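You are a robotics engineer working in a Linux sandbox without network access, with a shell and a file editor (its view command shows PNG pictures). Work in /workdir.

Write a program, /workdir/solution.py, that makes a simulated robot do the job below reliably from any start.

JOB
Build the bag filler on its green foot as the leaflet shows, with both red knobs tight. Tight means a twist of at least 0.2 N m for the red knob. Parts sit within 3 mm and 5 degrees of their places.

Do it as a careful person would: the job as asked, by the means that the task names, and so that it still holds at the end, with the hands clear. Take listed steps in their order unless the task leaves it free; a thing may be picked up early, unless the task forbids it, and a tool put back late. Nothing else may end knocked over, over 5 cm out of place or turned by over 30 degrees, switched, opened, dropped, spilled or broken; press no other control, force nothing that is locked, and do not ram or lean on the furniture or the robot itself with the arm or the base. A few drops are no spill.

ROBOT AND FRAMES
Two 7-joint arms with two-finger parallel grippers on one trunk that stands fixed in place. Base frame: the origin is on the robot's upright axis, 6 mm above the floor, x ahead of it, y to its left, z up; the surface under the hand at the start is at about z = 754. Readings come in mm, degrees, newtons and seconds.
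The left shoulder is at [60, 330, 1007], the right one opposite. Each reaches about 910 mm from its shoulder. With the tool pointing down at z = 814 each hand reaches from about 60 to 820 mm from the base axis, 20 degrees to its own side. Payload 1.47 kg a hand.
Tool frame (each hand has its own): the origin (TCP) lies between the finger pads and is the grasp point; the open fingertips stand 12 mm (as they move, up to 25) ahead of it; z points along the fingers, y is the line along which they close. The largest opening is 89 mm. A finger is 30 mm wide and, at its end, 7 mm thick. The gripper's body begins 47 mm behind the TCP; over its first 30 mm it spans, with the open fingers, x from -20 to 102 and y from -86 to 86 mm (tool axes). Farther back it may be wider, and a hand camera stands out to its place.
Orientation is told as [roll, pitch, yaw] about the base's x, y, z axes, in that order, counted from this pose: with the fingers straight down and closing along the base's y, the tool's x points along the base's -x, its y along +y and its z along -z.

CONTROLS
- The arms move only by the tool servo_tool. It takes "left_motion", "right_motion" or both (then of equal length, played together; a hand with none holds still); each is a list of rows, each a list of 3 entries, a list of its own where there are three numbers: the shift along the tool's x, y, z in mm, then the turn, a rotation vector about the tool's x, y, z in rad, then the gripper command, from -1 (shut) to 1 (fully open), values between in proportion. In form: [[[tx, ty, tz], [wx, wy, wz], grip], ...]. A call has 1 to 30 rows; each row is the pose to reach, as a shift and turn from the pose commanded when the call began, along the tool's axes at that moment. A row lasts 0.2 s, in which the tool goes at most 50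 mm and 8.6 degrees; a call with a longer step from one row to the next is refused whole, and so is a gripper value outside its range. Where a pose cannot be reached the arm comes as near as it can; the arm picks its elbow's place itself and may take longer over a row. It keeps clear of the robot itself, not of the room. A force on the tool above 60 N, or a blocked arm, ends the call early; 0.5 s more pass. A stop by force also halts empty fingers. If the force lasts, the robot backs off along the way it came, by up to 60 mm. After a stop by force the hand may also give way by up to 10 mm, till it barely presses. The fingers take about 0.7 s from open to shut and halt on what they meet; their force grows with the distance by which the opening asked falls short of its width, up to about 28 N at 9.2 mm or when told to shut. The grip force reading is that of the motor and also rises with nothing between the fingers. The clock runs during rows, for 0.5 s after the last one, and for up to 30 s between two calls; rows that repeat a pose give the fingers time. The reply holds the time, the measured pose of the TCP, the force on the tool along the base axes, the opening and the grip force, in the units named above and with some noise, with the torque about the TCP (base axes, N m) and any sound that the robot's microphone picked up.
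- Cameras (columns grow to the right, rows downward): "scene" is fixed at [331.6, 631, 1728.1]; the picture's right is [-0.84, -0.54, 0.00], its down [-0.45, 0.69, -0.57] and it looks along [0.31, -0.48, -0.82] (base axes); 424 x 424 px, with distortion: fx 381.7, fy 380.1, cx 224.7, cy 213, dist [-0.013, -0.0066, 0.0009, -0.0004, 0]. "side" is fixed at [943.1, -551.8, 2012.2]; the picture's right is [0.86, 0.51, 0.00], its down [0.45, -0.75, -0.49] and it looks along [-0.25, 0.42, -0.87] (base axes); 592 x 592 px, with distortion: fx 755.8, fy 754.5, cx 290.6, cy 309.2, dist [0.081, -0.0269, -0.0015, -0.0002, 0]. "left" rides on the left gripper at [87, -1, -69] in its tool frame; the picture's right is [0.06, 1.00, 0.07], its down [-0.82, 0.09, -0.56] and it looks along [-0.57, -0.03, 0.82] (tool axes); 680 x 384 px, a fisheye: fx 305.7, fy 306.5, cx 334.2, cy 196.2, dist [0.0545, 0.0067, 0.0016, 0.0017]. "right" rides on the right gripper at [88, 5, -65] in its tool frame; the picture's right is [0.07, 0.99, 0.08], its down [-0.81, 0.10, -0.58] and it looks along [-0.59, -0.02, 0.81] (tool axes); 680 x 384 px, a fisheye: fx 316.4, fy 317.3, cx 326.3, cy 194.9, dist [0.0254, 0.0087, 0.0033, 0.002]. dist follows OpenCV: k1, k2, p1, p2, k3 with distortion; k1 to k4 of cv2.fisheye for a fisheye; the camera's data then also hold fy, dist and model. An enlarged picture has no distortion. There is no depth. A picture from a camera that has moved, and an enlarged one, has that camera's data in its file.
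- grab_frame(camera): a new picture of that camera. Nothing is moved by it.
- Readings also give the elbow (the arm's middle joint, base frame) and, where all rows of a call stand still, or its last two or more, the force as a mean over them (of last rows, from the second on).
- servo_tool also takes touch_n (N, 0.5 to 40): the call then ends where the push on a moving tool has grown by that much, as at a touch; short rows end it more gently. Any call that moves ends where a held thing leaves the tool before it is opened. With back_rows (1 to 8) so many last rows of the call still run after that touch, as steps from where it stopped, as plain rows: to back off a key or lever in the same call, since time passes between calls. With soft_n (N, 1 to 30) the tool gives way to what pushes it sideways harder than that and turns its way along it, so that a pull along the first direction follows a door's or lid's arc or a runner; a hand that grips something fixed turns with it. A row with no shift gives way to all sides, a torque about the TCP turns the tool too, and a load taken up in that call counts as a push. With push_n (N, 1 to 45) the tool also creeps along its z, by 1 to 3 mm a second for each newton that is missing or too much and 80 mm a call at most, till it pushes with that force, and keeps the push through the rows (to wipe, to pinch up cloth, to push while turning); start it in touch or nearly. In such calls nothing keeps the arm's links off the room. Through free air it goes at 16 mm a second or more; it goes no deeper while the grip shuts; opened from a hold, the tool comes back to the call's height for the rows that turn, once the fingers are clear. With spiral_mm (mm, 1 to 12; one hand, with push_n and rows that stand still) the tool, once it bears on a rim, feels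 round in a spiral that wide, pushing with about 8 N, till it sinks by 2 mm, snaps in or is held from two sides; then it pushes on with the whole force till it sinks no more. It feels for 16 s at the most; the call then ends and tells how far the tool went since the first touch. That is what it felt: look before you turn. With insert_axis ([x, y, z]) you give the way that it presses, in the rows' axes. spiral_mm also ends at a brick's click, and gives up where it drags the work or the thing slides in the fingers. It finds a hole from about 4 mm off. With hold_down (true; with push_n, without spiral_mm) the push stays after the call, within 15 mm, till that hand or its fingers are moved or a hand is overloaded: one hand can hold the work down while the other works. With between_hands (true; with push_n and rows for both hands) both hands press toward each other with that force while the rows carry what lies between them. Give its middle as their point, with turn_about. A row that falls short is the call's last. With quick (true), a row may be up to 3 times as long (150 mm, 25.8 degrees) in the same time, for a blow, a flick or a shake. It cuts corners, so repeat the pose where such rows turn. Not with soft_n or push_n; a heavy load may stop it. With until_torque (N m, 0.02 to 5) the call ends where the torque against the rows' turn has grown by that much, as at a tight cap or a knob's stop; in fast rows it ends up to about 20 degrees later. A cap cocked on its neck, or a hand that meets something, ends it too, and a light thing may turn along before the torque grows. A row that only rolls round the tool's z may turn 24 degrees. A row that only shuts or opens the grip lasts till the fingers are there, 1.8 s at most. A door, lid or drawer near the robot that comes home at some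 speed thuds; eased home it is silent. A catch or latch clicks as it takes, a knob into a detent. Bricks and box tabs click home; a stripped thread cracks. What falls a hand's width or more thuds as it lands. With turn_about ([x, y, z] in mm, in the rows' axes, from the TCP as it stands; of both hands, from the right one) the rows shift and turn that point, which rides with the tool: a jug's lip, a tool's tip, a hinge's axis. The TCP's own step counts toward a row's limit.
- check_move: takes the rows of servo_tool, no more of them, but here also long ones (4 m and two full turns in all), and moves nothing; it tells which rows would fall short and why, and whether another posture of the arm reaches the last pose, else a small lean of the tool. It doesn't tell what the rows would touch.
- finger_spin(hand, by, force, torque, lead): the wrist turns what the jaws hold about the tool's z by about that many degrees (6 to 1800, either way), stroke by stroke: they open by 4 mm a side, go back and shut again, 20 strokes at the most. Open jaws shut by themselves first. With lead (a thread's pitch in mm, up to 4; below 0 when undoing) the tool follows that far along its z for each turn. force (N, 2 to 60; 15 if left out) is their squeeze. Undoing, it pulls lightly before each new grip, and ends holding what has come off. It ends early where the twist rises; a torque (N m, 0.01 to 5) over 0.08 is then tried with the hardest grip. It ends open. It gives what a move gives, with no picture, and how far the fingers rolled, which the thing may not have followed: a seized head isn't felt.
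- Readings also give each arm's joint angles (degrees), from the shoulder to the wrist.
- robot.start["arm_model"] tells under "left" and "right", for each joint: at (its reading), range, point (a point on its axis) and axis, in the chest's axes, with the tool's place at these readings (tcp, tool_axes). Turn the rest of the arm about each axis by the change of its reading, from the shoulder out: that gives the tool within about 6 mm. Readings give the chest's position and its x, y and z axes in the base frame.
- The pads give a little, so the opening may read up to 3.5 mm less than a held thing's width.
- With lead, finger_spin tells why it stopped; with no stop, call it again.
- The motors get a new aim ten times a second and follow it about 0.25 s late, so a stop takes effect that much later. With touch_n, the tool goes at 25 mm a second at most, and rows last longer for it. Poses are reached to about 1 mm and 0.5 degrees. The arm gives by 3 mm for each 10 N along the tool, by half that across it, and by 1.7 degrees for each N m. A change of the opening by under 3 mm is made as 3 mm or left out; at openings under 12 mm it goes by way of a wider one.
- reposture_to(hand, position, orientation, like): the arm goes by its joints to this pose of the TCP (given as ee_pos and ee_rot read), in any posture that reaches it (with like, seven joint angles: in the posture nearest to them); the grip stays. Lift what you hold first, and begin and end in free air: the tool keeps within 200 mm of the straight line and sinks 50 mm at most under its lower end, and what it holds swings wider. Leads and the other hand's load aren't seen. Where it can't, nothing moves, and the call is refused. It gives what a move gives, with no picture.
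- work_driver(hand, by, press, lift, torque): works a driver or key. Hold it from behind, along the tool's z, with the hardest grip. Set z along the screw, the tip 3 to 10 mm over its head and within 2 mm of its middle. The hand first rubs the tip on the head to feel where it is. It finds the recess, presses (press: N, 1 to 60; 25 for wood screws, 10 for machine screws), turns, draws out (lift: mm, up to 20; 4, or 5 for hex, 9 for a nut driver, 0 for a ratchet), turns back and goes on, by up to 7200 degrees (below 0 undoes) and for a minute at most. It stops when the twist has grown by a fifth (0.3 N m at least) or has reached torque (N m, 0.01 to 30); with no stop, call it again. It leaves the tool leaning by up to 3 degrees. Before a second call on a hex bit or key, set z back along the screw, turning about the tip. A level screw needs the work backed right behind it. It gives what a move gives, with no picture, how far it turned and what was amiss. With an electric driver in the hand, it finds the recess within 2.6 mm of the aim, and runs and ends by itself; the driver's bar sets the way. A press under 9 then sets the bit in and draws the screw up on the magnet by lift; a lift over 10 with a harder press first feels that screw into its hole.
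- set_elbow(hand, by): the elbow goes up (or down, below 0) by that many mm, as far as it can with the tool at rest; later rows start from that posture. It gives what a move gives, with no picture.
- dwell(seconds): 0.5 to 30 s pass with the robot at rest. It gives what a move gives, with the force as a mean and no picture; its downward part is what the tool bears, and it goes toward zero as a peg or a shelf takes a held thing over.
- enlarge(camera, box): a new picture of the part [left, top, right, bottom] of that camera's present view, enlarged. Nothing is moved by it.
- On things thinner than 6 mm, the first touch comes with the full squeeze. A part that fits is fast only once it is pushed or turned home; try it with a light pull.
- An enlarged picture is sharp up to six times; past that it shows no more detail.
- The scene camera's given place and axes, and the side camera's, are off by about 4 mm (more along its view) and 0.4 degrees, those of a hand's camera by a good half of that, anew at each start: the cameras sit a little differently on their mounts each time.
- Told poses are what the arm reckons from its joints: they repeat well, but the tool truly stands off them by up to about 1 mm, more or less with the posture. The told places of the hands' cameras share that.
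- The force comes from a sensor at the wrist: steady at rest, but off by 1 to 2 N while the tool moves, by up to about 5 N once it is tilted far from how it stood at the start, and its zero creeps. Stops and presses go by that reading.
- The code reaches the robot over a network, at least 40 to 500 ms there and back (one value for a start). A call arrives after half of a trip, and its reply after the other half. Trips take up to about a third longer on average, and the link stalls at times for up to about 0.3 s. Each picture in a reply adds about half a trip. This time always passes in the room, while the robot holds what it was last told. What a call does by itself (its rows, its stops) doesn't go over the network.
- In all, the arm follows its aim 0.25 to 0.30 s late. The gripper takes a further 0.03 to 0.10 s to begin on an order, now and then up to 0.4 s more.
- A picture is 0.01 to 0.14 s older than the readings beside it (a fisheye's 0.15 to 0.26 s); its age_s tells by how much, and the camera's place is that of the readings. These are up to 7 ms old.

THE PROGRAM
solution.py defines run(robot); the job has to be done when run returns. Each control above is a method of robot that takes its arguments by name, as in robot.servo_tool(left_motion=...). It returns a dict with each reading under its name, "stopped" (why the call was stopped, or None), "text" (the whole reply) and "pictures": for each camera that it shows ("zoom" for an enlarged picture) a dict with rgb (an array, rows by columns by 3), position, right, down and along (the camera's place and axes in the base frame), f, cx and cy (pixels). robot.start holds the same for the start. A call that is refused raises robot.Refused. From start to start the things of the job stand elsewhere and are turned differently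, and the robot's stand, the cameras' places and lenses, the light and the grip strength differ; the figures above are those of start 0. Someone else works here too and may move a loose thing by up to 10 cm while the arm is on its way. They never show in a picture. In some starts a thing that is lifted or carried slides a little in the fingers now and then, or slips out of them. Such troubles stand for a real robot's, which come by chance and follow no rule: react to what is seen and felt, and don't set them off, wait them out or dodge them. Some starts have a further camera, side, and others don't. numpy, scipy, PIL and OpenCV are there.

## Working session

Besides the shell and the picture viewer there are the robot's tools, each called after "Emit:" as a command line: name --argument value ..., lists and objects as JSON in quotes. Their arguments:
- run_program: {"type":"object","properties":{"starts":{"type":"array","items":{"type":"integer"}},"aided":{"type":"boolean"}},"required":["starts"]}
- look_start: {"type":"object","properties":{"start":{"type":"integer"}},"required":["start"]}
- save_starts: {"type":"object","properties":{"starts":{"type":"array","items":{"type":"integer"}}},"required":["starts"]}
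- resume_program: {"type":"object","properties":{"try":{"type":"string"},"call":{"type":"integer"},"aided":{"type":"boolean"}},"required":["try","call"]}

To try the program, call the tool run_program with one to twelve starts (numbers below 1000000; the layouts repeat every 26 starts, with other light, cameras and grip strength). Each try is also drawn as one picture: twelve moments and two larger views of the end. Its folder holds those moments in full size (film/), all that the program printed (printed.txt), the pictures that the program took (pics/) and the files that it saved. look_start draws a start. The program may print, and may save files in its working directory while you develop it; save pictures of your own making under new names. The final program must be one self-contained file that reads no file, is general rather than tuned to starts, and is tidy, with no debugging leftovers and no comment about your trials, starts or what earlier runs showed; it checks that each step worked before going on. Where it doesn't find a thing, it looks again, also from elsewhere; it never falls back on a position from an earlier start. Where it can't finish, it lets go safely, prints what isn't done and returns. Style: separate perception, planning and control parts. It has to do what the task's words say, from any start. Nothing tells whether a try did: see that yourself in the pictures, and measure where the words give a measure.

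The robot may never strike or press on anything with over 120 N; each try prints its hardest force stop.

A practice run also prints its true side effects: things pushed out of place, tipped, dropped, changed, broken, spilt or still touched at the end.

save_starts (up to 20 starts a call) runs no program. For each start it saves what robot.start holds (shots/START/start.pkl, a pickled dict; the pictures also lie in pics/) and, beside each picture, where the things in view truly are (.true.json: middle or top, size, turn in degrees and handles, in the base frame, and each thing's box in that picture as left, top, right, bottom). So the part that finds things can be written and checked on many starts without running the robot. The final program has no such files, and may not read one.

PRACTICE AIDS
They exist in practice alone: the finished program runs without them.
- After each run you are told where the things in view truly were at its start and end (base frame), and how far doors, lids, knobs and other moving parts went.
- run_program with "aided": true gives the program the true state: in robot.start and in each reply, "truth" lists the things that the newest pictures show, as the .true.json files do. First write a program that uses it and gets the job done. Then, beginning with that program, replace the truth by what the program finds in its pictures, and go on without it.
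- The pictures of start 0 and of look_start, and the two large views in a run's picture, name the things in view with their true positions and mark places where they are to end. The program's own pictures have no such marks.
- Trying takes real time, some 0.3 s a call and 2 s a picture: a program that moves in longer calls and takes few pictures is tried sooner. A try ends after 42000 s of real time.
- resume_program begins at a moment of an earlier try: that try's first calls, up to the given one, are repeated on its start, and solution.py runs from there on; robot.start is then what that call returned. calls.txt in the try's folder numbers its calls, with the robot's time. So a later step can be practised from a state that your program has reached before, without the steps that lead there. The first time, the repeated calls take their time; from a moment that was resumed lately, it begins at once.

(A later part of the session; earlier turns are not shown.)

```bash
cd /workdir && ls && ls src dev runs && wc -l src/* && cat src/a_geometry.py src/b_shapes.py
```

```text
dev
pics
runs
shots
solution.py
src
start0
dev:
build.sh
bundle.py
common.py
data.py
e1.py
e2.py
e3.py
e4.py
fing0.py
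fing1.py
fing2.py
lib0.py
meas0.py
meas1.py
par13.pkl
probe.py
scene_a.jpg
scene_b.jpg
sol.py
t1.py
t2.py
t3.py
v0.py
v1.py
v2.py
v3.py
v4.py
v5.py
z.jpg
z2.jpg

runs:
003_start11
004_start13
005_start13
006_start13
007_start26
007_start32
007_start34
007_start42
007_start51
008_start53
008_start55
008_start56
008_start57
008_start59
008_start61
008_start62
008_start63
008_start67
008_start69
008_start74
008_start76
009_start13
010_start13

src:
a_geometry.py
b_shapes.py
c_vision.py
d_scene.py
e_planning.py
f_control.py
  200 src/a_geometry.py
  172 src/b_shapes.py
  300 src/c_vision.py
  252 src/d_scene.py
  376 src/e_planning.py
  464 src/f_control.py
 1764 total
"""Builds the bag filler on its green foot: two legs, bag cup, bridge plate, two knobs, hopper.

Perception fits edge models of the parts to the camera pictures, planning chooses grasps and
ways that the arms reach without touching anything, and control carries them out and checks
each step. Lengths are in mm, angles in degrees; a pose is a 4 x 4 matrix in the base frame.
"""
import functools
import itertools
from collections import namedtuple

import cv2
import numpy as np
from numpy.linalg import inv, norm
from scipy.spatial.transform import Rotation

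# =============================================================================================
# Geometry
# =============================================================================================

UP = np.array([0.0, 0.0, 1.0])


def unit(v):
    return v / np.maximum(norm(v, axis=-1, keepdims=True), 1e-9)


def pose(position=(0, 0, 0), rotation=np.eye(3)):
    result = np.eye(4)
    result[:3, :3] = rotation
    result[:3, 3] = position
    return result


def shift(x, y, z):
    return pose((x, y, z))


def raised(where, height):
    return shift(0, 0, height) @ where


def rotation_of(vector):
    return cv2.Rodrigues(np.asarray(vector, float))[0]


def vector_of(matrix):
    return Rotation.from_matrix(matrix[:3, :3]).as_rotvec()


def turn(axis, degrees):
    """The turn about a vector, or about the axis named 'x', 'y' or 'z'."""
    axis = np.eye(3)["xyz".index(axis)] if isinstance(axis, str) else unit(axis)
    return pose(rotation=rotation_of(axis * np.radians(degrees)))


def turned_about(point, rotation):
    """The motion that applies a turn about a point."""
    return pose(point) @ rotation @ pose(-np.asarray(point))


def carry(transform, points):
    return np.asarray(points, float) @ transform[:3, :3].T + transform[:3, 3]


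def angle_between(a, b):
    return float(np.degrees(np.arctan2(norm(np.cross(a, b)), np.dot(a, b))))


def heading(vector):
    return float(np.degrees(np.arctan2(vector[1], vector[0])))


def wrapped(degrees, period=360.0):
    return (degrees + period / 2) % period - period / 2


def aligning(a, b):
    """The shortest turn that takes direction a to direction b."""
    axis = np.cross(a, b)
    if norm(axis) < 1e-9:
        axis = np.cross(a, (0.3, 0.9, 0.1))
    return turn(axis, angle_between(a, b))


def gap(a, b):
    """Distance and angle between two poses."""
    cosine = (np.sum(a[:3, :3] * b[:3, :3]) - 1) / 2
    return float(norm(a[:3, 3] - b[:3, 3])), float(np.degrees(np.arccos(np.clip(cosine, -1, 1))))


def between(a, b, share):
    rotation = a[:3, :3] @ rotation_of(vector_of(a[:3, :3].T @ b[:3, :3]) * share)
    return pose(a[:3, 3] + (b[:3, 3] - a[:3, 3]) * share, rotation)


def spaced(low, high, step):
    return np.linspace(low, high, int(np.ceil(abs(high - low) / step)) + 1)


class Box:
    """A solid box along the axes."""

    def __init__(self, low, high):
        self.low, self.high = np.minimum(low, high) * 1.0, np.maximum(low, high) * 1.0

    def distance(self, points):
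        outside = np.maximum(self.low - points, points - self.high)
        return norm(np.maximum(outside, 0), axis=-1) + np.minimum(outside.max(-1), 0)

    def blocks(self, points, eye):
        """Which lines from the points to the eye pass through the box."""
        ray = eye - points + 1e-9
        a, b = (self.low + 0.2 - points) / ray, (self.high - 0.2 - points) / ray
        enter, leave = np.minimum(a, b).max(-1), np.maximum(a, b).min(-1)
        return np.maximum(enter, 0) < np.minimum(leave, 1)

    def skin(self, step):
        """Points spread over the surface."""
        axes = [spaced(a, b, step) for a, b in zip(self.low, self.high)]
        grid = np.stack(np.meshgrid(*axes), -1).reshape(-1, 3)
        return grid[self.distance(grid) > -1e-6]


class Cone:
    """A solid of revolution about z, with radius r0 at height z0 and r1 at z1."""

    def __init__(self, r0, z0, r1, z1):
        self.r0, self.z0, self.z1 = r0, z0, z1
        self.slope = (r1 - r0) / (z1 - z0)

    def radius(self, z):
        return self.r0 + self.slope * (z - self.z0)

    def distance(self, points):
        z = points[..., 2]
        side = norm(points[..., :2], axis=-1) - self.radius(np.clip(z, self.z0, self.z1))
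        side = side / np.hypot(1, self.slope)
        end = np.maximum(self.z0 - z, z - self.z1)
        return np.where((side > 0) & (end > 0), np.hypot(side, end), np.maximum(side, end))

    def blocks(self, points, eye):
        """Which lines from the points to the eye pass through the cone."""
        ray = eye - points + 1e-9
        a, b = [(z - points[:, 2]) / ray[:, 2] for z in (self.z0 + 0.1, self.z1 - 0.1)]
        enter, leave = np.maximum(np.minimum(a, b), 0), np.minimum(np.maximum(a, b), 1)
        radius, growth = self.radius(points[:, 2]) - 0.2, self.slope * ray[:, 2]
        square = (ray[:, :2] ** 2).sum(1) - growth ** 2
        linear = (ray[:, :2] * points[:, :2]).sum(1) - growth * radius
        constant = (points[:, :2] ** 2).sum(1) - radius ** 2
        at = np.stack([enter, leave, np.clip(-linear / (square + 1e-9), enter, leave)])
        return (enter < leave) & ((square * at ** 2 + 2 * linear * at + constant).min(0) < 0)

    def skin(self, step):
        """Points spread over the mantle."""
        return np.vstack([circle(self.radius(z), z, step=step)[:, :3]
                          for z in spaced(self.z0, self.z1, step)])

    def flanks(self, eye, step):
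        """The two lines along which the mantle turns away from the eye, as edge samples."""
        cosine = self.radius(eye[2]) / max(norm(eye[:2]), 1e-6)
        if abs(cosine) > 0.97:
            return np.zeros((0, 6))
        lines = []
        for angle in np.arctan2(eye[1], eye[0]) + np.arccos(cosine) * np.array([-1, 1]):
            ends = [(self.radius(z) * np.cos(angle), self.radius(z) * np.sin(angle), z)
                    for z in (self.z0, self.z1)]
            lines.append(line(*ends, step))
        return np.vstack(lines)


def line(a, b, step):
    """Edge samples (rows of point and direction) along a straight edge."""
    a, b = np.array(a, float), np.array(b, float)
    count = max(1, int(norm(b - a) / step))
    shares = (np.arange(count) + 1) / (count + 1)
    return np.hstack([a + shares[:, None] * (b - a), np.tile(unit(b - a), (count, 1))])


def circle(radius, z, x=0.0, step=4.0):
    """Edge samples round a level circle."""
    angles = np.linspace(0, 2 * np.pi, max(10, int(2 * np.pi * radius / step)), endpoint=False)
    cos, sin, zero = np.cos(angles), np.sin(angles), 0 * angles
    return np.stack([x + radius * cos, radius * sin, z + zero, -sin, cos, zero], 1)


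def corners(half_x, half_y, z, x=0.0):
    return [(x + i * half_x, j * half_y, z) for i, j in ((1, 1), (-1, 1), (-1, -1), (1, -1))]


def rectangle(half_x, half_y, z, x=0.0, step=4.0):
    """Edge samples round a level rectangle."""
    ends = corners(half_x, half_y, z, x)
    return np.vstack([line(ends[i - 1], ends[i], step) for i in range(4)])


def uprights(half_x, half_y, z0, z1, x=0.0, step=4.0):
    """Edge samples along the four upright edges of a box."""
    return np.vstack([line(end, (*end[:2], z1), step) for end in corners(half_x, half_y, z0, x)])


# =============================================================================================
# Shapes of the parts, of their holders and of the gripper
# =============================================================================================

SLAB_TOP, RING_TOP, SOCKET_TOP = 12.0, 19.0, 37.0
SOCKET_X = 80.0
LEG_BODY, LEG_LENGTH = 124.0, 141.5
PLATE_THICKNESS = 10.0
SPOUT_LENGTH = 35.0
THREAD_PITCH = 1.25
TRAILING_LENGTH = 133.0  # drawn by a socket, the foot follows like a trailer with its axle this far behind
FINGER_WIDTH, FULL_OPENING = 30.0, 89.0

# Least and most hue (degrees), least and most saturation, in a picture with a white table.
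GREEN, RED, ORANGE = (75, 195, 0.12, 1), (-40, 18, 0.35, 1), (3, 48, 0.6, 1)
WOOD, PALE = (5, 55, 0.2, 0.85), (-60, 300, 0, 0.3)


class Shape:
    """A rigid thing: its solids, its sharp edges, its colour and the ways in which it rests.

    patches are points that show its colour from all sides; period is the turn about z after
    which it is the same (0 if round); rests are (tilt, height of its centre over the table),
    the usual one first; twins are motions after which it looks much the same.
    """

    def __init__(self, name, solids, edges, colour=PALE, patches=(), centre=0.0, period=360, rests=(), twins=()):
        self.name, self.solids, self.edges, self.twins = name, solids, np.vstack(edges), twins
        self.colour, self.patches = colour, np.array(patches, float).reshape(-1, 3)
        self.centre, self.period, self.rests = UP * centre, period, rests
        self.radius = max(norm(self.edges[:, :3] - self.centre, axis=1))
        self.skin = np.vstack([solid.skin(9) for solid in solids])

    def distance(self, points):
        return np.min([solid.distance(points) for solid in self.solids], 0)

    def blocks(self, points, eye):
        return np.any([solid.blocks(points, eye) for solid in self.solids], 0)

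    def outline(self, eye):
        """The edge samples that show from the eye, both in the shape's own frame."""
        flanks = [solid.flanks(eye, 3.0) for solid in self.solids if isinstance(solid, Cone)]
        edges = np.vstack([self.edges] + flanks)
        across = norm(np.cross(edges[:, 3:], unit(eye - edges[:, :3])), axis=1)
        thinned = (np.arange(len(edges)) * 0.618) % 1 < 1.5 * across - 0.1
        return edges[thinned & ~self.blocks(edges[:, :3], eye)]

    def resting(self, x, y, table, rest, yaw):
        tilt, height = rest
        return shift(x, y, table + height) @ turn("z", yaw) @ turn("y", tilt) @ pose(-self.centre)


def patches(xs, ys, zs):
    return list(itertools.product(xs, ys, zs))


def flipped(z):
    return turned_about(UP * z, turn("y", 180))


def foot_shape():
    solids = [Box((-104.6, -54.6, 0), (104.6, 54.6, 11.2))]
    edges = [rectangle(104.6, 54.6, z, step=8) for z in (1.2, 11.2)]
    edges += [circle(radius, RING_TOP) for radius in (28.3, 32.0)]
    for x in (-SOCKET_X, SOCKET_X):
        solids.append(Box((x - 15.9, -15.9, 0), (x + 15.9, 15.9, 35.5)))
        edges += [rectangle(half, half, z, x, 3) for half, z in
                  ((15.85, SOCKET_TOP), (10.65, SOCKET_TOP), (9.25, 35.5))]
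        edges.append(uprights(15.85, 15.85, SLAB_TOP, SOCKET_TOP, x))
    return Shape("foot", solids, edges, GREEN, patches((-90, -45, 0, 45, 90), (-42, 42), (10,)),
                 centre=12, period=180, rests=[(0, 12)])


def leg_shape():
    solids = [Box((-9, -9, 0), (9, 9, LEG_BODY)), Cone(3.85, LEG_BODY, 3.85, LEG_LENGTH - 1.5)]
    edges = [rectangle(8.85, 8.85, z, step=2.5) for z in (0.1, LEG_BODY)]
    edges += [uprights(8.85, 8.85, 0, LEG_BODY, step=5), circle(3.0, LEG_LENGTH)]
    return Shape("leg", solids, edges, PALE, patches((0,), (0,), (70, 85, 100, 110, 120)),
                 centre=70, period=90, rests=[(0, 75), (90, 11), (78, 24), (102, 22)],
                 twins=[turn("z", 30), turn("z", 60), flipped(LEG_BODY / 2)])


def cup_shape():
    edges = [circle(25.9, 0.2), circle(25.9, 99), circle(23.9, 99)]
    return Shape("cup", [Cone(25.95, 0, 25.95, 99)], edges, PALE, patches((-12, 12), (-12, 12), (50, 85)),
                 centre=49.5, period=0, rests=[(0, 54), (90, 27), (180, 52)], twins=[flipped(49.5)])


def plate_shape():
    edges = [rectangle(95, 25.95, z, step=6) for z in (0, PLATE_THICKNESS)]
    edges += [circle(18, PLATE_THICKNESS, step=3)]
    edges += [circle(4.65, PLATE_THICKNESS, x, 1.6) for x in (-SOCKET_X, SOCKET_X)]
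    return Shape("plate", [Box((-95, -26, 0), (95, 26, PLATE_THICKNESS))], edges, GREEN,
                 patches((-84, -60, -35, 35, 60, 84), (-15, 15), (9,)),
                 centre=5, period=180, rests=[(0, 21), (0, 6), (15, 30), (-15, 30)])


def knob_shape():
    angles = np.linspace(0, 2 * np.pi, 60, endpoint=False)

    def lobes(at, z):
        radius = 15.35 + 0.7 * np.cos(10 * at)
        return np.stack([radius * np.cos(at), radius * np.sin(at), z + 0 * at], 1)

    edges = [np.hstack([lobes(angles, z), unit(lobes(angles + 0.1, z) - lobes(angles - 0.1, z))])
             for z in (8.9, 19.1)]
    solids = [Cone(9, 0, 9, 8.9), Cone(15, 8.9, 15, 19.1)]
    return Shape("knob", solids, edges + [circle(9, 0)], RED, patches((-7, 0, 7), (-7, 0, 7), (15,)),
                 centre=12, period=36, rests=[(0, 30), (0, 12), (54, 14), (90, 15), (180, 9)],
                 twins=[turn("z", 12), turn("z", 24)])


def hopper_shape():
    solids = [Cone(16.5, 0, 16.5, SPOUT_LENGTH), Cone(24, SPOUT_LENGTH, 24, 38),
              Cone(19, 38, 44.9, 77), Cone(44.9, 77, 44.9, 97)]
    edges = [circle(44.9, 97), circle(42.85, 97), circle(16.5, 0), circle(24, SPOUT_LENGTH), circle(24, 38)]
    return Shape("hopper", solids, edges, ORANGE, patches((-23, 0, 23), (-23, 0, 23), (84,)),
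                 centre=60, period=0, rests=[(0, 68), (70, 36), (180, 39), (35, 60)])


def block_shape():
    edges = [rectangle(64.7, 49.7, z, step=6) for z in (0.5, 19.7)]
    return Shape("leg block", [Box((-64.7, -49.7, 0), (64.7, 49.7, 19.7))], edges, WOOD,
                 patches((-55, -18, 18, 55), (-40, 0, 40), (18,)), centre=10, period=180, rests=[(0, 10)])


def board_shape():
    edges = [rectangle(99.7, 99.7, z, step=8) for z in (0.5, 7.7)]
    return Shape("hopper board", [Box((-99.7, -99.7, 0), (99.7, 99.7, 7.7))], edges, WOOD,
                 patches((-85, -30, 30, 85), (-85, -30, 30, 85), (7,)), centre=4, period=90, rests=[(0, 4)])


def fittings_shape():
    """The hopper's stand and the plate's rails, in the frame of the board that bears them."""
    solids = [Box((-48 - a, 45 - b, 8), (-48 + a, 45 + b, 46)) for a, b in ((27.5, 11), (21, 21), (11, 27.5))]
    solids += [Box((x - 5, -98, 8), (x + 5, -42, 18)) for x in (-50, 50)]
    edges = [circle(radius, 46, -48) + (0, 45, 0, 0, 0, 0) for radius in (19, 27.5)]
    edges += [rectangle(5, 28, 18, x) + (0, -70, 0, 0, 0, 0) for x in (-50, 50)]
    return Shape("board's fittings", solids, edges, WOOD)


def fingers_shape():
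    """The outline of the wide open fingers in the tool frame, with the fingers on its one side."""
    ends = np.array([((15, 51.89, -3), (15, 51.89, 9)), ((15, 51.5, 10.56), (15, 47, 10.56)),
                     ((11, 44.7, 11.37), (-11, 44.7, 11.37)), ((-15.4, 44.7, 5), (-15.4, 44.7, -22))])
    edges = [line(a, b, norm(b - a) / 10) for a, b in [*ends, *ends[:, ::-1] * (1, -1, 1)]]
    return Shape("fingers", [Box((-20, -86, -77), (20, 86, -47))], edges)


FOOT, LEG, CUP, PLATE = foot_shape(), leg_shape(), cup_shape(), plate_shape()
KNOB, HOPPER, FINGERS = knob_shape(), hopper_shape(), fingers_shape()
BLOCK, BOARD, FITTINGS = block_shape(), board_shape(), fittings_shape()


def fingertip(opening):
    """How far the fingertips stand ahead of the TCP; the fingers swing on links."""
    return float(np.sqrt(55.0 ** 2 - (opening / 2 - 9) ** 2) - 29.7)


def gripper_boxes(opening):
    """The room that the gripper takes, in the tool frame: fingers first, then links and body."""
    tip, inner = fingertip(opening), opening / 2
    boxes = []
    for width, thickness, front, back in ((15, 7.5, 0, 44), (16.5, 14, 20, 52)):
        boxes += [Box((-width, side * inner, tip - back), (width, side * (inner + thickness), tip - front))
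                  for side in (-1, 1)]
    boxes += [Box((-17, side * inner, -60), (17, side * (inner + 30), tip - 46)) for side in (-1, 1)]
    span = max(inner + 42, 68)
    return boxes + [Box((-20, -span, -100), (20, span, -47)), Box((-30, -55, -110), (30, 55, -70)),
                    Box((-52, -55, -180), (40, 55, -92))]
```

```bash
cd /workdir && cat src/c_vision.py
```

```text
# =============================================================================================
# Perception: pictures, edge fits and searches
# =============================================================================================

EDGE_DIRECTIONS = 12


def camera_pose(picture):
    axes = np.stack([picture["right"], picture["down"], picture["along"]], 1)
    return pose(picture["position"], Rotation.from_matrix(axes).as_matrix())


def white_of(rgb):
    """The colour that the white table has in a wide picture of it."""
    pixels = rgb[::4, ::4].reshape(-1, 3).astype(float)
    least = pixels.min(1)
    white = np.median(pixels[(least >= np.percentile(least, 45)) & (least <= np.percentile(least, 75))], 0)
    return white / white.mean()


class Camera:
    """A picture's lens at some pose. screens are (solids, pose) that are known to block its view."""

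    def __init__(self, picture, camera, screens=()):
        self.picture, self.camera, self.screens = picture, camera, list(screens)
        self.eye = camera[:3, 3]
        self.size = np.array(picture["rgb"].shape[1::-1])
        self.focal = np.array([picture["f"], picture.get("fy", picture["f"])])
        self.middle = np.array([picture["cx"], picture["cy"]]) - 0.5
        self.fisheye = picture.get("model") == "fisheye"

    def project(self, points):
        local = (np.asarray(points) - self.eye) @ self.camera[:3, :3]
        if not self.fisheye:
            return local[..., :2] / np.maximum(local[..., 2:], 1.0) * self.focal + self.middle
        angle = np.arctan2(norm(local[..., :2], axis=-1, keepdims=True), local[..., 2:])
        bent = angle * np.polyval([*self.picture["dist"][::-1], 1], np.minimum(angle, 1.4) ** 2)
        return unit(local[..., :2]) * bent * self.focal + self.middle

    def jacobian(self, points):
        """Pixels per mm: for each point, 3 directions in the room by 2 in the picture."""
        return (self.project(points[:, None] + 0.1 * np.eye(3)) - self.project(points)[:, None]) / 0.1

    def inside(self, pixels, border=3):
        return ((pixels >= border) & (pixels < self.size - 1 - border)).all(-1)

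    def shows(self, points, screens=()):
        visible = self.inside(self.project(points))
        for solids, where in [*self.screens, *screens]:
            back = inv(where)
            local, eye = carry(back, points), carry(back, self.eye)
            for solid in solids:
                visible &= ~solid.blocks(local, eye)
        return visible


class View(Camera):
    """A picture with its camera, made ready for finding colours and edges."""

    def __init__(self, picture, camera, white, screens=()):
        super().__init__(picture, camera, screens)
        rgb = cv2.GaussianBlur(picture["rgb"].astype(np.float32), (0, 0), 0.6 if self.fisheye else 1.0)
        self.hsv = cv2.cvtColor((rgb / white).astype(np.float32), cv2.COLOR_RGB2HSV)
        self.slopes = [cv2.Sobel(rgb, -1, *order) / 8 for order in ((1, 0), (0, 1))]
        steepness = np.hypot(*[norm(slope, axis=-1) for slope in self.slopes])
        self.faintest = max(0.7, 1.6 * float(np.median(steepness[rgb.max(-1) >= min(60, rgb.mean())])))
        self._distances, self._masks = None, {}

    def mask(self, colour):
        if colour not in self._masks:
            hue, saturation = (self.hsv[..., 0] + 60) % 360 - 60, self.hsv[..., 1]
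            self._masks[colour] = ((hue >= colour[0]) & (hue <= colour[1]) & (saturation >= colour[2])
                                   & (saturation <= colour[3]) & (self.hsv[..., 2] > 25))
        return self._masks[colour]

    def lookup(self, image, pixels):
        at = np.clip(np.rint(pixels).astype(int), 0, self.size - 1)
        return image[at[..., 1], at[..., 0]]

    def probe(self, pixels, normals, reach):
        """Offsets and strengths (0 to 1) of the edges that cross each normal within reach."""
        steps = np.arange(-reach - 1, reach + 2)
        tangents = normals[:, ::-1] * (-1, 1)
        spots = pixels[:, None] + steps[:, None] * normals[:, None]
        slopes = np.zeros((2, *spots.shape[:2], 3))
        for aside in (-1, 0, 1):
            at = (spots + aside * (1.0 if self.fisheye else 2.0) * tangents[:, None]).astype(np.float32)
            slopes += [cv2.remap(slope, at, None, cv2.INTER_LINEAR) / 3 for slope in self.slopes]
        across, along = [norm(np.einsum("dnsc,nd->nsc", slopes, way), axis=-1) for way in (normals, tangents)]
        before, here, after = across[:, :-2], across[:, 1:-1], across[:, 2:]
        peak = (here > before) & (here >= after) & (here > self.faintest) & (along[:, 1:-1] < 0.55 * here)
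        offsets = steps[1:-1] + peak * (after - before) / np.maximum(2 * (2 * here - before - after), 1e-6)
        return offsets, peak * here / (here + 8)

    def edge_distances(self):
        """For each direction of an edge's normal, each pixel's distance to the next such edge."""
        if self._distances is None:
            dx, dy = self.slopes
            edges = cv2.Canny(*[(16 * slope).astype(np.int16) for slope in self.slopes],
                              14 * self.faintest, 28 * self.faintest, L2gradient=True) > 0
            angle = np.degrees(np.arctan2(2 * (dx * dy).sum(-1), (dx * dx - dy * dy).sum(-1))) / 2
            kinds = [edges & (abs(wrapped(angle - 180 * k / EDGE_DIRECTIONS, 180)) < 19)
                     for k in range(EDGE_DIRECTIONS)]
            self._distances = np.stack([cv2.distanceTransform(np.uint8(~kind), cv2.DIST_L2, 3) for kind in kinds])
        return self._distances


class Trace:
    """The edges of some bodies (shape, pose) as they should appear in a view."""

    def __init__(self, view, bodies, screens=(), clipped=True):
        outlines = [(shape.outline(carry(inv(where), view.eye)), where) for shape, where in bodies]
        points = np.vstack([carry(where, edges[:, :3]) for edges, where in outlines])
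        tangents = np.vstack([edges[:, 3:] @ where[:3, :3].T for edges, where in outlines])
        self.whole = len(points)
        if clipped:
            mutual = [(shape.solids, where) for shape, where in bodies] if len(bodies) > 1 else []
            visible = view.shows(points, [*screens, *mutual])
            points, tangents = points[visible], tangents[visible]
        self.view, self.points, self.pixels = view, points, view.project(points)
        self.jacobian = view.jacobian(points)
        self.normals = unit(np.einsum("ni,nij->nj", tangents, self.jacobian))[:, ::-1] * (-1, 1)
        self.gradient = np.einsum("nij,nj->ni", self.jacobian, self.normals)
        self.scale = norm(self.gradient, axis=1)

    def matches(self, slack=0.35):
        """For each sample, how closely (0 to 1) an edge of the picture runs along it."""
        if not len(self.points):
            return np.zeros(0)
        width = np.maximum(slack * self.scale, 0.9)[:, None]
        offsets, strengths = self.view.probe(self.pixels, self.normals, int(2.5 * width.max()) + 1)
        return ((strengths > 0) * np.exp(-0.5 * (offsets / width) ** 4)).max(1)


def align(bodies, views, pivot, freedom, spread, screens=()):
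    """The rigid motion that lays the bodies' edges on those in the views.

    freedom tells how far they are expected to be off, along (mm) and about (degrees) the axes
    of the pose pivot. Edges are first sought about spread mm away, then ever closer.
    """
    stiffness = np.diag(1 / np.r_[freedom[:3], np.radians(freedom[3:])] ** 2)
    state, motion = np.zeros(6), np.eye(4)
    for width in [*np.geomspace(spread, 0.25, 2 + int(3 * np.log(spread / 0.25))), 0.2]:
        probes = []
        for view in views:
            trace = Trace(view, [(shape, motion @ where) for shape, where in bodies], screens)
            if len(trace.points) > 5:
                sigma = np.clip(width * trace.scale, 0.8, 30)[:, None]
                lever = np.cross(trace.points - (motion @ pivot)[:3, 3], trace.gradient)
                rows = np.hstack([trace.gradient @ pivot[:3, :3], lever @ pivot[:3, :3]])
                probes.append((rows, sigma, *view.probe(trace.pixels, trace.normals, int(2.5 * sigma.max()) + 1)))
        step = np.zeros(6)
        for _ in range(4):
            matrix, vector = stiffness.copy(), -stiffness @ state
            for rows, sigma, offsets, strengths in probes:
                weights = strengths * np.exp(-0.5 * ((offsets - (rows @ step)[:, None]) / sigma) ** 2)
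                total = weights.sum(1) + 1e-9
                trust = total / (total + 0.1) / (4 * sigma[:, 0] ** 2)
                matrix += rows.T @ (rows * trust[:, None])
                vector += rows.T @ (trust * (weights * offsets).sum(1) / total)
            step = np.linalg.solve(matrix, vector)
        state = np.r_[state[:3] + step[:3], vector_of(rotation_of(step[3:]) @ rotation_of(state[3:]))]
        motion = pivot @ pose(state[:3], rotation_of(state[3:])) @ inv(pivot)
    return motion


def fit(shape, where, views, spread=3.0, freedom=(6, 6, 6, 5, 5, 10), screens=()):
    """The pose near a given one at which a shape agrees best with the views."""
    return align([(shape, where)], views, pose(carry(where, shape.centre)), freedom, spread, screens) @ where


def support(shape, where, views, screens=()):
    """How well the views bear out a pose (0 to 1), and how many outlines' worth they show of it."""
    score = shown = 0.0
    for view in views:
        trace = Trace(view, [(shape, where)], screens)
        if len(trace.points) > 5:
            spots = carry(where, shape.patches)
            spots = spots[view.shows(spots, screens)]
            coloured = (view.lookup(view.mask(shape.colour), view.project(spots)).sum() + 1) / (len(spots) + 1)
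            score += trace.matches().sum() / trace.whole * min(1.0, 0.2 + 1.6 * coloured)
            shown += len(trace.points) / trace.whole
    return score / max(shown, 1e-6), shown


def mount_error(view, tool):
    """How a hand camera sits off its told place, from a view of its open fingers; None if unclear."""
    trace = Trace(view, [(FINGERS, tool)])
    aside = 0.7 * trace.scale[:, None] * trace.normals
    offsets = np.array(patches(spaced(-7, 7, 0.5), spaced(-7, 7, 0.5), spaced(-12, 12, 1))) @ view.camera[:3, :3].T
    pixels, light = view.project(trace.points + offsets[:, None]), np.log(view.hsv[..., 2] + 20)
    contrast = np.minimum(view.lookup(light, pixels + aside) - view.lookup(light, pixels - aside), 0.6).mean(1)
    seen = pose(offsets[contrast.argmax()]) @ tool
    seen = align([(FINGERS, seen)], [view], view.camera, (2, 2, 4, 0.01, 0.01, 0.2), 0.6) @ seen
    if Trace(view, [(FINGERS, seen)]).matches().mean() < 0.75:
        return None
    return inv(view.camera) @ tool @ inv(seen) @ view.camera


def guesses(shape, rest, view, table, area, count):
    """The likeliest poses of a shape at rest within an area (x0, y0, x1, y1), from one view."""
    step = float(np.clip(shape.radius / (20 if rest[0] == 0 else 16), 2.5, 6))
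    period = shape.period if rest[0] in (0, 180) else 360
    yaws = spaced(0, period, min(15, np.degrees(2 * step / shape.radius)))[:-1] if period else [0]
    if shape is LEG and rest[0] == 0:
        yaws = yaws[::2]
    borders = [spaced(area[i], area[i + 2], 24 * step) for i in (0, 1)]
    halves = [(border[1] - border[0]) / 2 for border in borders]
    grid = np.array(list(itertools.product(*[np.arange(-half, half, step) for half in halves])))
    mask, distances = view.mask(shape.colour), view.edge_distances()
    found = []
    for x, y in itertools.product(*[border[:-1] + half for border, half in zip(borders, halves)]):
        centres = view.project(np.c_[grid + (x, y), np.full(len(grid), table + rest[1])])
        shifts = grid[view.inside(centres)]
        if not view.lookup(mask, centres[view.inside(centres)]).any():
            continue
        for yaw in yaws:
            where = shape.resting(x, y, table, rest, yaw)
            spots = carry(where, shape.patches)
            pixels = view.project(spots)[:, None] + shifts @ view.jacobian(spots)[:, :2]
            likely = shifts[view.lookup(mask, pixels).mean(0) >= 0.4]
            if not len(likely):
                continue
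            trace = Trace(view, [(shape, where)], clipped=False)
            some = np.linspace(0, len(trace.points) - 1, 64).astype(int)
            pixels = trace.pixels[some, None] + likely @ trace.jacobian[some, :2]
            at = np.clip(np.rint(pixels).astype(int), 0, view.size - 1)
            angles = np.arctan2(trace.normals[some, 1], trace.normals[some, 0])
            kinds = np.rint(angles / np.pi * EDGE_DIRECTIONS).astype(int)[:, None]
            reach = 1.3 + 1.1 * step * trace.scale[some, None]
            along, across = [np.maximum(1 - distances[k % EDGE_DIRECTIONS, at[..., 1], at[..., 0]] / reach, 0).mean(0)
                             for k in (kinds, kinds + EDGE_DIRECTIONS // 2)]
            scores = along - 0.4 * across
            found.append((scores.max(), shift(*likely[scores.argmax()], 0) @ where))
    chosen = []
    for score, where in sorted(found, key=lambda entry: -entry[0]):
        if score < 0.15 or len(chosen) == count:
            break
        if not any(alike(shape, where, other, 4 * step, 25) for other in chosen):
            chosen.append(where)
    return chosen


def misfit(shape, a, b):
    """Distance and angle between two poses of a shape, leaving out turns that don't show."""
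    relative = inv(a) @ b
    tilt = angle_between(UP, relative[:3, 2])
    spin = heading((aligning(relative[:3, 2], UP) @ relative)[:3, 0])
    spin = wrapped(spin, shape.period) if shape.period else 0.0
    return float(norm(carry(relative, shape.centre) - shape.centre)), float(np.hypot(tilt, spin))


def levelled(shape, where):
    """The pose set exactly upright about the shape's centre."""
    return turned_about(carry(where, shape.centre), aligning(where[:3, 2], UP)) @ where


def alike(shape, a, b, distance, angle):
    off, turned = misfit(shape, a, b)
    return off <= distance and turned <= angle


def rating(shape, where, views, screens=()):
    """The support of a pose, lessened where little of the shape shows."""
    score, shown = support(shape, where, views, screens)
    return score * min(1.0, 0.5 + shown)


def search(shape, rest, views, table, area, screens=()):
    """Poses of a shape at rest that the views suggest, as (rating, pose)."""
    found = []
    for view in views:
        for where in guesses(shape, rest, view, table, area, 4):
            where = fit(shape, where, [view], 3.0, screens=screens)
            if support(shape, where, [view], screens)[0] >= 0.4:
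                where = fit(shape, where, views, 4.0, screens=screens)
                found.append((rating(shape, where, views, screens), where))
    return found


def front_edge(views, spot):
    """The table's edge before a spot on it, as a pose whose x points inward: the longest step in brightness."""
    best = (0.0, pose(spot) @ shift(-200, 0, 0))
    depths, lengths = np.arange(-550.0, -180, 3), np.arange(-500.0, 501, 20)
    grid = np.array(patches(depths, lengths, (0,))).reshape(len(depths), -1, 3)
    for yaw in range(-40, 41):
        points = carry(pose(spot) @ turn("z", yaw), grid)
        steps = []
        for view in views:
            light = np.log(view.lookup(view.hsv[..., 2], view.project(points)) + 20)
            shown = view.shows(points.reshape(-1, 3)).reshape(light.shape)
            near, far = light[5:-3] - light[3:-5], light[8:] - light[:-8]
            step = np.minimum(abs(near), abs(far)) * (near * far > 0)
            steps.append(((np.minimum(step, 0.1) - 0.03) * (shown[8:] & shown[:-8])).sum(1))
        total = np.sum(steps, 0)
        if total.max() > best[0]:
            best = (total.max(), pose(spot) @ turn("z", yaw) @ shift(depths[4 + total.argmax()], 0, 0))
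    return best[1]
```

```bash
cd /workdir && cat src/d_scene.py
```

```text
# =============================================================================================
# Perception: what is where
# =============================================================================================

WORK_AREA = (340, -600, 980, 600)
TILES = [(x, y, x + 160, y + 200) for x in range(340, 980, 160) for y in range(-600, 600, 200)]
INVENTORY = {FOOT: 1, HOPPER: 1, PLATE: 1, BLOCK: 1, KNOB: 2, LEG: 2, BOARD: 1, CUP: 1}
SURE, LIKELY, POSSIBLE = 0.62, 0.5, 0.33

# The leaflet's steps: the part, its place on the foot, and how deep it goes in to get there.
Step = namedtuple("Step", "name shape place depth")
PLATE_SEAT = SLAB_TOP + LEG_BODY
PLATE_TOP = PLATE_SEAT + PLATE_THICKNESS
FREE_THREAD = SLAB_TOP + LEG_LENGTH - PLATE_TOP
STEPS = [Step("first leg", LEG, (SOCKET_X, 0, SLAB_TOP), SOCKET_TOP - SLAB_TOP),
         Step("second leg", LEG, (-SOCKET_X, 0, SLAB_TOP), SOCKET_TOP - SLAB_TOP),
         Step("cup", CUP, (0, 0, SLAB_TOP), RING_TOP - SLAB_TOP),
         Step("bridge plate", PLATE, (0, 0, PLATE_SEAT), LEG_LENGTH - LEG_BODY),
         Step("first knob", KNOB, (SOCKET_X, 0, PLATE_TOP), FREE_THREAD),
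         Step("second knob", KNOB, (-SOCKET_X, 0, PLATE_TOP), FREE_THREAD),
         Step("hopper", HOPPER, (0, 0, PLATE_TOP - SPOUT_LENGTH), SPOUT_LENGTH)]


def best_of(rated):
    return max(rated, key=lambda entry: entry[0])


class Thing:
    """A shape at a pose; tight tells of a knob that its twist has been felt."""

    def __init__(self, shape, where):
        self.shape, self.pose, self.tight = shape, where, False

    @property
    def centre(self):
        return carry(self.pose, self.shape.centre)

    @property
    def skin(self):
        return carry(self.pose, self.shape.skin)

    def distance(self, points):
        return self.shape.distance(carry(inv(self.pose), points))


class Scene:
    """The table and the things on it, as last seen."""

    def __init__(self):
        self.table, self.edge = 760.0, None
        self.things, self.mistaken, self.bare_spots = [], [], []

    def all(self, shape):
        return [thing for thing in self.things if thing.shape is shape]

    @property
    def foot(self):
        return self.all(FOOT)[0]

    def others(self, *left_out):
        return [thing for thing in self.things if thing not in left_out]

    def screens(self, *left_out):
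        return [(thing.shape.solids, thing.pose) for thing in self.others(*left_out)]

    def part_at(self, step):
        """The part that sits at a step's place, if any. A knob may still be high on its stud."""
        for foot, thing in itertools.product(self.all(FOOT), self.all(step.shape)):
            offset = inv(foot.pose @ pose(step.place)) @ thing.pose
            *aside, height = carry(offset, step.shape.centre) - step.shape.centre
            allowed = FREE_THREAD + 2 if step.shape is KNOB else 2.5
            if norm(aside) < 4.5 and -3 < height < allowed and angle_between(UP, offset[:3, 2]) < 5:
                return thing
        return None

    def built(self):
        """The foot and the parts that are in their places."""
        return self.all(FOOT) + [thing for thing in map(self.part_at, STEPS) if thing]

    def loose(self, shape):
        return [thing for thing in self.others(*self.built()) if thing.shape is shape]

    def open_steps(self):
        parts = map(self.part_at, STEPS)
        return [step for step, part in zip(STEPS, parts) if not part or (step.shape is KNOB and not part.tight)]

    def target(self, step):
        """Where a step's part has to go, by the parts that it goes onto."""
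        nominal = self.foot.pose @ pose(step.place)
        if step.shape in (LEG, CUP):
            return nominal
        if step.shape is HOPPER:
            return pose(carry(self.all(PLATE)[0].pose, UP * (PLATE_THICKNESS - SPOUT_LENGTH)), nominal[:3, :3])
        tips = [carry(self.part_at(leg).pose, UP * LEG_LENGTH) for leg in STEPS[:2]]
        if step.shape is PLATE:
            return shift(*np.mean(tips, 0)[:2], nominal[2, 3]) @ turn("z", heading(tips[0] - tips[1]))
        return shift(*tips[0 if step.place[0] > 0 else 1][:2], nominal[2, 3])

    def forget(self, thing):
        """Drops a thing that a close look did not show where it was thought to be."""
        self.things.remove(thing)
        self.mistaken.append(thing)

    def refit(self, thing, views, spread=4.0, freedom=(6, 6, 6, 5, 5, 10), twins=()):
        """Moves a thing to where the views show it, if they do; returns its rating."""
        shape, screens = thing.shape, self.screens(thing)

        def fitted(where, spread, freedom, favour=0.0):
            where = fit(shape, where, views, spread, freedom, screens)
            return rating(shape, where, views, screens) + favour, where

        found = [fitted(thing.pose @ twin, spread, freedom) for twin in (np.eye(4), *twins)]
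        score, where = best_of(found + [fitted(thing.pose, 0.6, freedom)])
        if angle_between(UP, where[:3, 2]) < 8:
            score, where = best_of([(score, where), fitted(levelled(shape, where), 1.0, (2, 2, 2, 0.01, 0.01, 5), 0.03)])
        if score >= LIKELY:
            thing.pose = where
        return score

    def pin_down(self, thing, views):
        """Measures a thing in close views, also if it lies otherwise than thought; tells whether it shows."""
        shape, screens = thing.shape, self.screens(thing)
        score = self.refit(thing, views, twins=shape.twins)
        area = (*(thing.centre[:2] - 30), *(thing.centre[:2] + 30))
        for rest in shape.rests:
            if score < SURE + 0.05:
                other, where = best_of([(0.0, None)] + search(shape, rest, views, self.table, area, screens))
                if other > max(score, POSSIBLE):
                    thing.pose = where
                    score = self.refit(thing, views, twins=shape.twins)
        return score >= LIKELY

    def refit_held(self, thing, view, tool, grasp):
        """Finds how a held thing sits between the pads, where it may have slid or swung; returns its rating."""
        shape, screens, pads = thing.shape, self.screens(thing), tool @ shift(0, 0, 12)
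        rocking = 8 if grasp.width < 10 else 0.5

        def fitted(where, spread, freedom, favour=0.0):
            where = align([(shape, where)], [view], pads, freedom, spread, screens) @ where
            return support(shape, where, [view], screens)[0] + favour, where

        found = [fitted(thing.pose, 0.7, (0.4, 0.3, 0.4, rocking, 0.6, rocking), 0.06)]
        slides = [(0, 0), (4, 0), (10, 0), (18, 0), (0, 8), (0, -8), (0, 20), (0, -20), (8, 12), (8, -12)]
        for fall, swing in slides[:2] if found[0][0] > 0.85 else slides:
            where = raised(pads @ turn("y", swing) @ inv(pads) @ thing.pose, -fall)
            found.append(fitted(where, 3.0, (3, 0.4, 3, rocking, 5, rocking)))
        score, where = best_of(found)
        if score >= POSSIBLE:
            thing.pose = where
        return score

    def refit_built(self, views, freedom, spread):
        """Moves all that is built, as one piece, to where the views show it; returns the support."""
        built = self.built()
        bodies, screens = [(thing.shape, thing.pose) for thing in built], self.screens(*built)
        motion = align(bodies, views, pose(self.foot.centre), freedom, spread, screens)
        for thing in built:
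            thing.pose = motion @ thing.pose
        traces = [Trace(view, [(thing.shape, thing.pose) for thing in built], screens) for view in views]
        matches = np.concatenate([trace.matches() for trace in traces])
        return (matches.sum() + 10 * SURE) / (len(matches) + 10)

    def survey(self, views, enlarged):
        """Finds all things, first near where they were, then anywhere on the table.

        views are wide ones; enlarged(area) gives sharp views of an area, which the pale parts need.
        """
        mounted = [(thing, inv(self.foot.pose) @ thing.pose) for thing in self.built()[1:]]
        yaw = heading(self.foot.pose[:3, 0]) if mounted else 0.0
        known = self.all(FOOT)
        self._seek(FOOT, known, views, enlarged)
        self.things += [] if self.all(FOOT) else known
        if not self.all(FOOT):
            return
        self.foot.pose = pose(self.foot.pose[:3, 3]) @ turn("z", yaw + wrapped(heading(self.foot.pose[:3, 0]) - yaw, 180))
        for thing, place in mounted:
            thing.pose = self.foot.pose @ place
        if self.edge is None:
            self.table, self.edge = self.foot.pose[2, 3], front_edge(views, self.foot.pose[:3, 3])
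        for shape in list(INVENTORY)[1:]:
            self._seek(shape, self.loose(shape), views, enlarged)
        self._add_fittings(views)
        self._find_bare_spots(views)

    def missing(self):
        return [shape for shape, number in INVENTORY.items() if len(self.all(shape)) < number]

    def _seek(self, shape, known, views, enlarged):
        hints = known + [thing for thing in self.mistaken if thing.shape is shape]
        hints += self.all(BLOCK if shape is LEG else BOARD) or self.all(FOOT)
        self.things = self.others(*known)
        screens, found = self.screens(), []
        for thing in known:
            near = enlarged((*(thing.centre[:2] - 20), *(thing.centre[:2] + 20))) if shape.colour is PALE else views
            where = fit(shape, thing.pose, near, 2.0, screens=screens)
            found.append((rating(shape, where, near, screens) + 0.05, where))

        def remoteness(look):
            middle = np.add(look[1][:2], look[1][2:]) / 2
            return 110 * shape.rests.index(look[0]) + min([norm(middle - hint.centre[:2]) for hint in hints] or [0])

        areas = TILES if shape.colour is PALE else [WORK_AREA]
        for rest, area in sorted(itertools.product(shape.rests, areas), key=remoteness):
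            self._accept(shape, found, SURE if remoteness((rest, area)) < 300 or len(areas) == 1 else LIKELY)
            if shape not in self.missing():
                return
            found += search(shape, rest, enlarged(area) if shape.colour is PALE else views, self.table, area, screens)
        self._accept(shape, found, POSSIBLE)

    def _accept(self, shape, found, least):
        """Takes the best rated poses that stand on something and lie within nothing else."""
        doubted = [thing.pose for thing in self.mistaken if thing.shape is shape]
        found = [(score - 0.12 * sum(alike(shape, where, other, 10, 15) for other in doubted), where)
                 for score, where in found]
        depth = -shape.distance(shape.centre)
        for score, where in sorted(found, key=lambda entry: -entry[0]):
            thing = Thing(shape, where)
            apart = all(other.distance(thing.centre) > 0.7 * depth for other in self.things)
            if (score >= least and len(self.all(shape)) < INVENTORY[shape] and apart
                    and -12 < thing.skin[:, 2].min() - self.table < 45):
                self.things.append(thing)

    def _add_fittings(self, views):
        """The board is square: its fittings are turned the way that the views and the parts suggest."""
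        known = self.all(FITTINGS)
        self.things = self.others(*known)

        def evidence(where):
            signs = [norm(carry(where, (0, -70, 23)) - plate.centre) < 50 for plate in self.all(PLATE)]
            signs += [norm(carry(where, (-48, 45, 71)) - hopper.centre) < 8 for hopper in self.all(HOPPER)]
            signs += [gap(where, thing.pose)[1] < 45 for thing in known]
            return rating(FITTINGS, where, views, self.screens()) + 0.3 * sum(signs)

        for board in self.all(BOARD):
            turns = [board.pose @ turn("z", yaw) for yaw in range(0, 360, 90)]
            self.things.append(Thing(FITTINGS, max(turns, key=evidence)))

    def _find_bare_spots(self, views):
        """Places well within the table round which some view shows nothing but its white top."""
        around = np.vstack([circle(radius, 0, step=12)[:, :3] for radius in (15, 35, 55, 75)])

        def bare(view, points):
            pixels = view.project(points)
            light = view.lookup(view.hsv[..., 2], pixels)
            plain = view.lookup(view.mask(PALE), pixels) & (abs(light - np.median(light)) < 0.25 * np.median(light))
            return (plain & view.shows(points)).mean() > 0.93

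        spots = np.array(patches(range(380, 700, 30), range(-450, 451, 30), (self.table,)))
        self.bare_spots = [spot for spot in spots if carry(inv(self.edge), spot)[0] > 90
                           and any(bare(view, spot + around) for view in views)]
```

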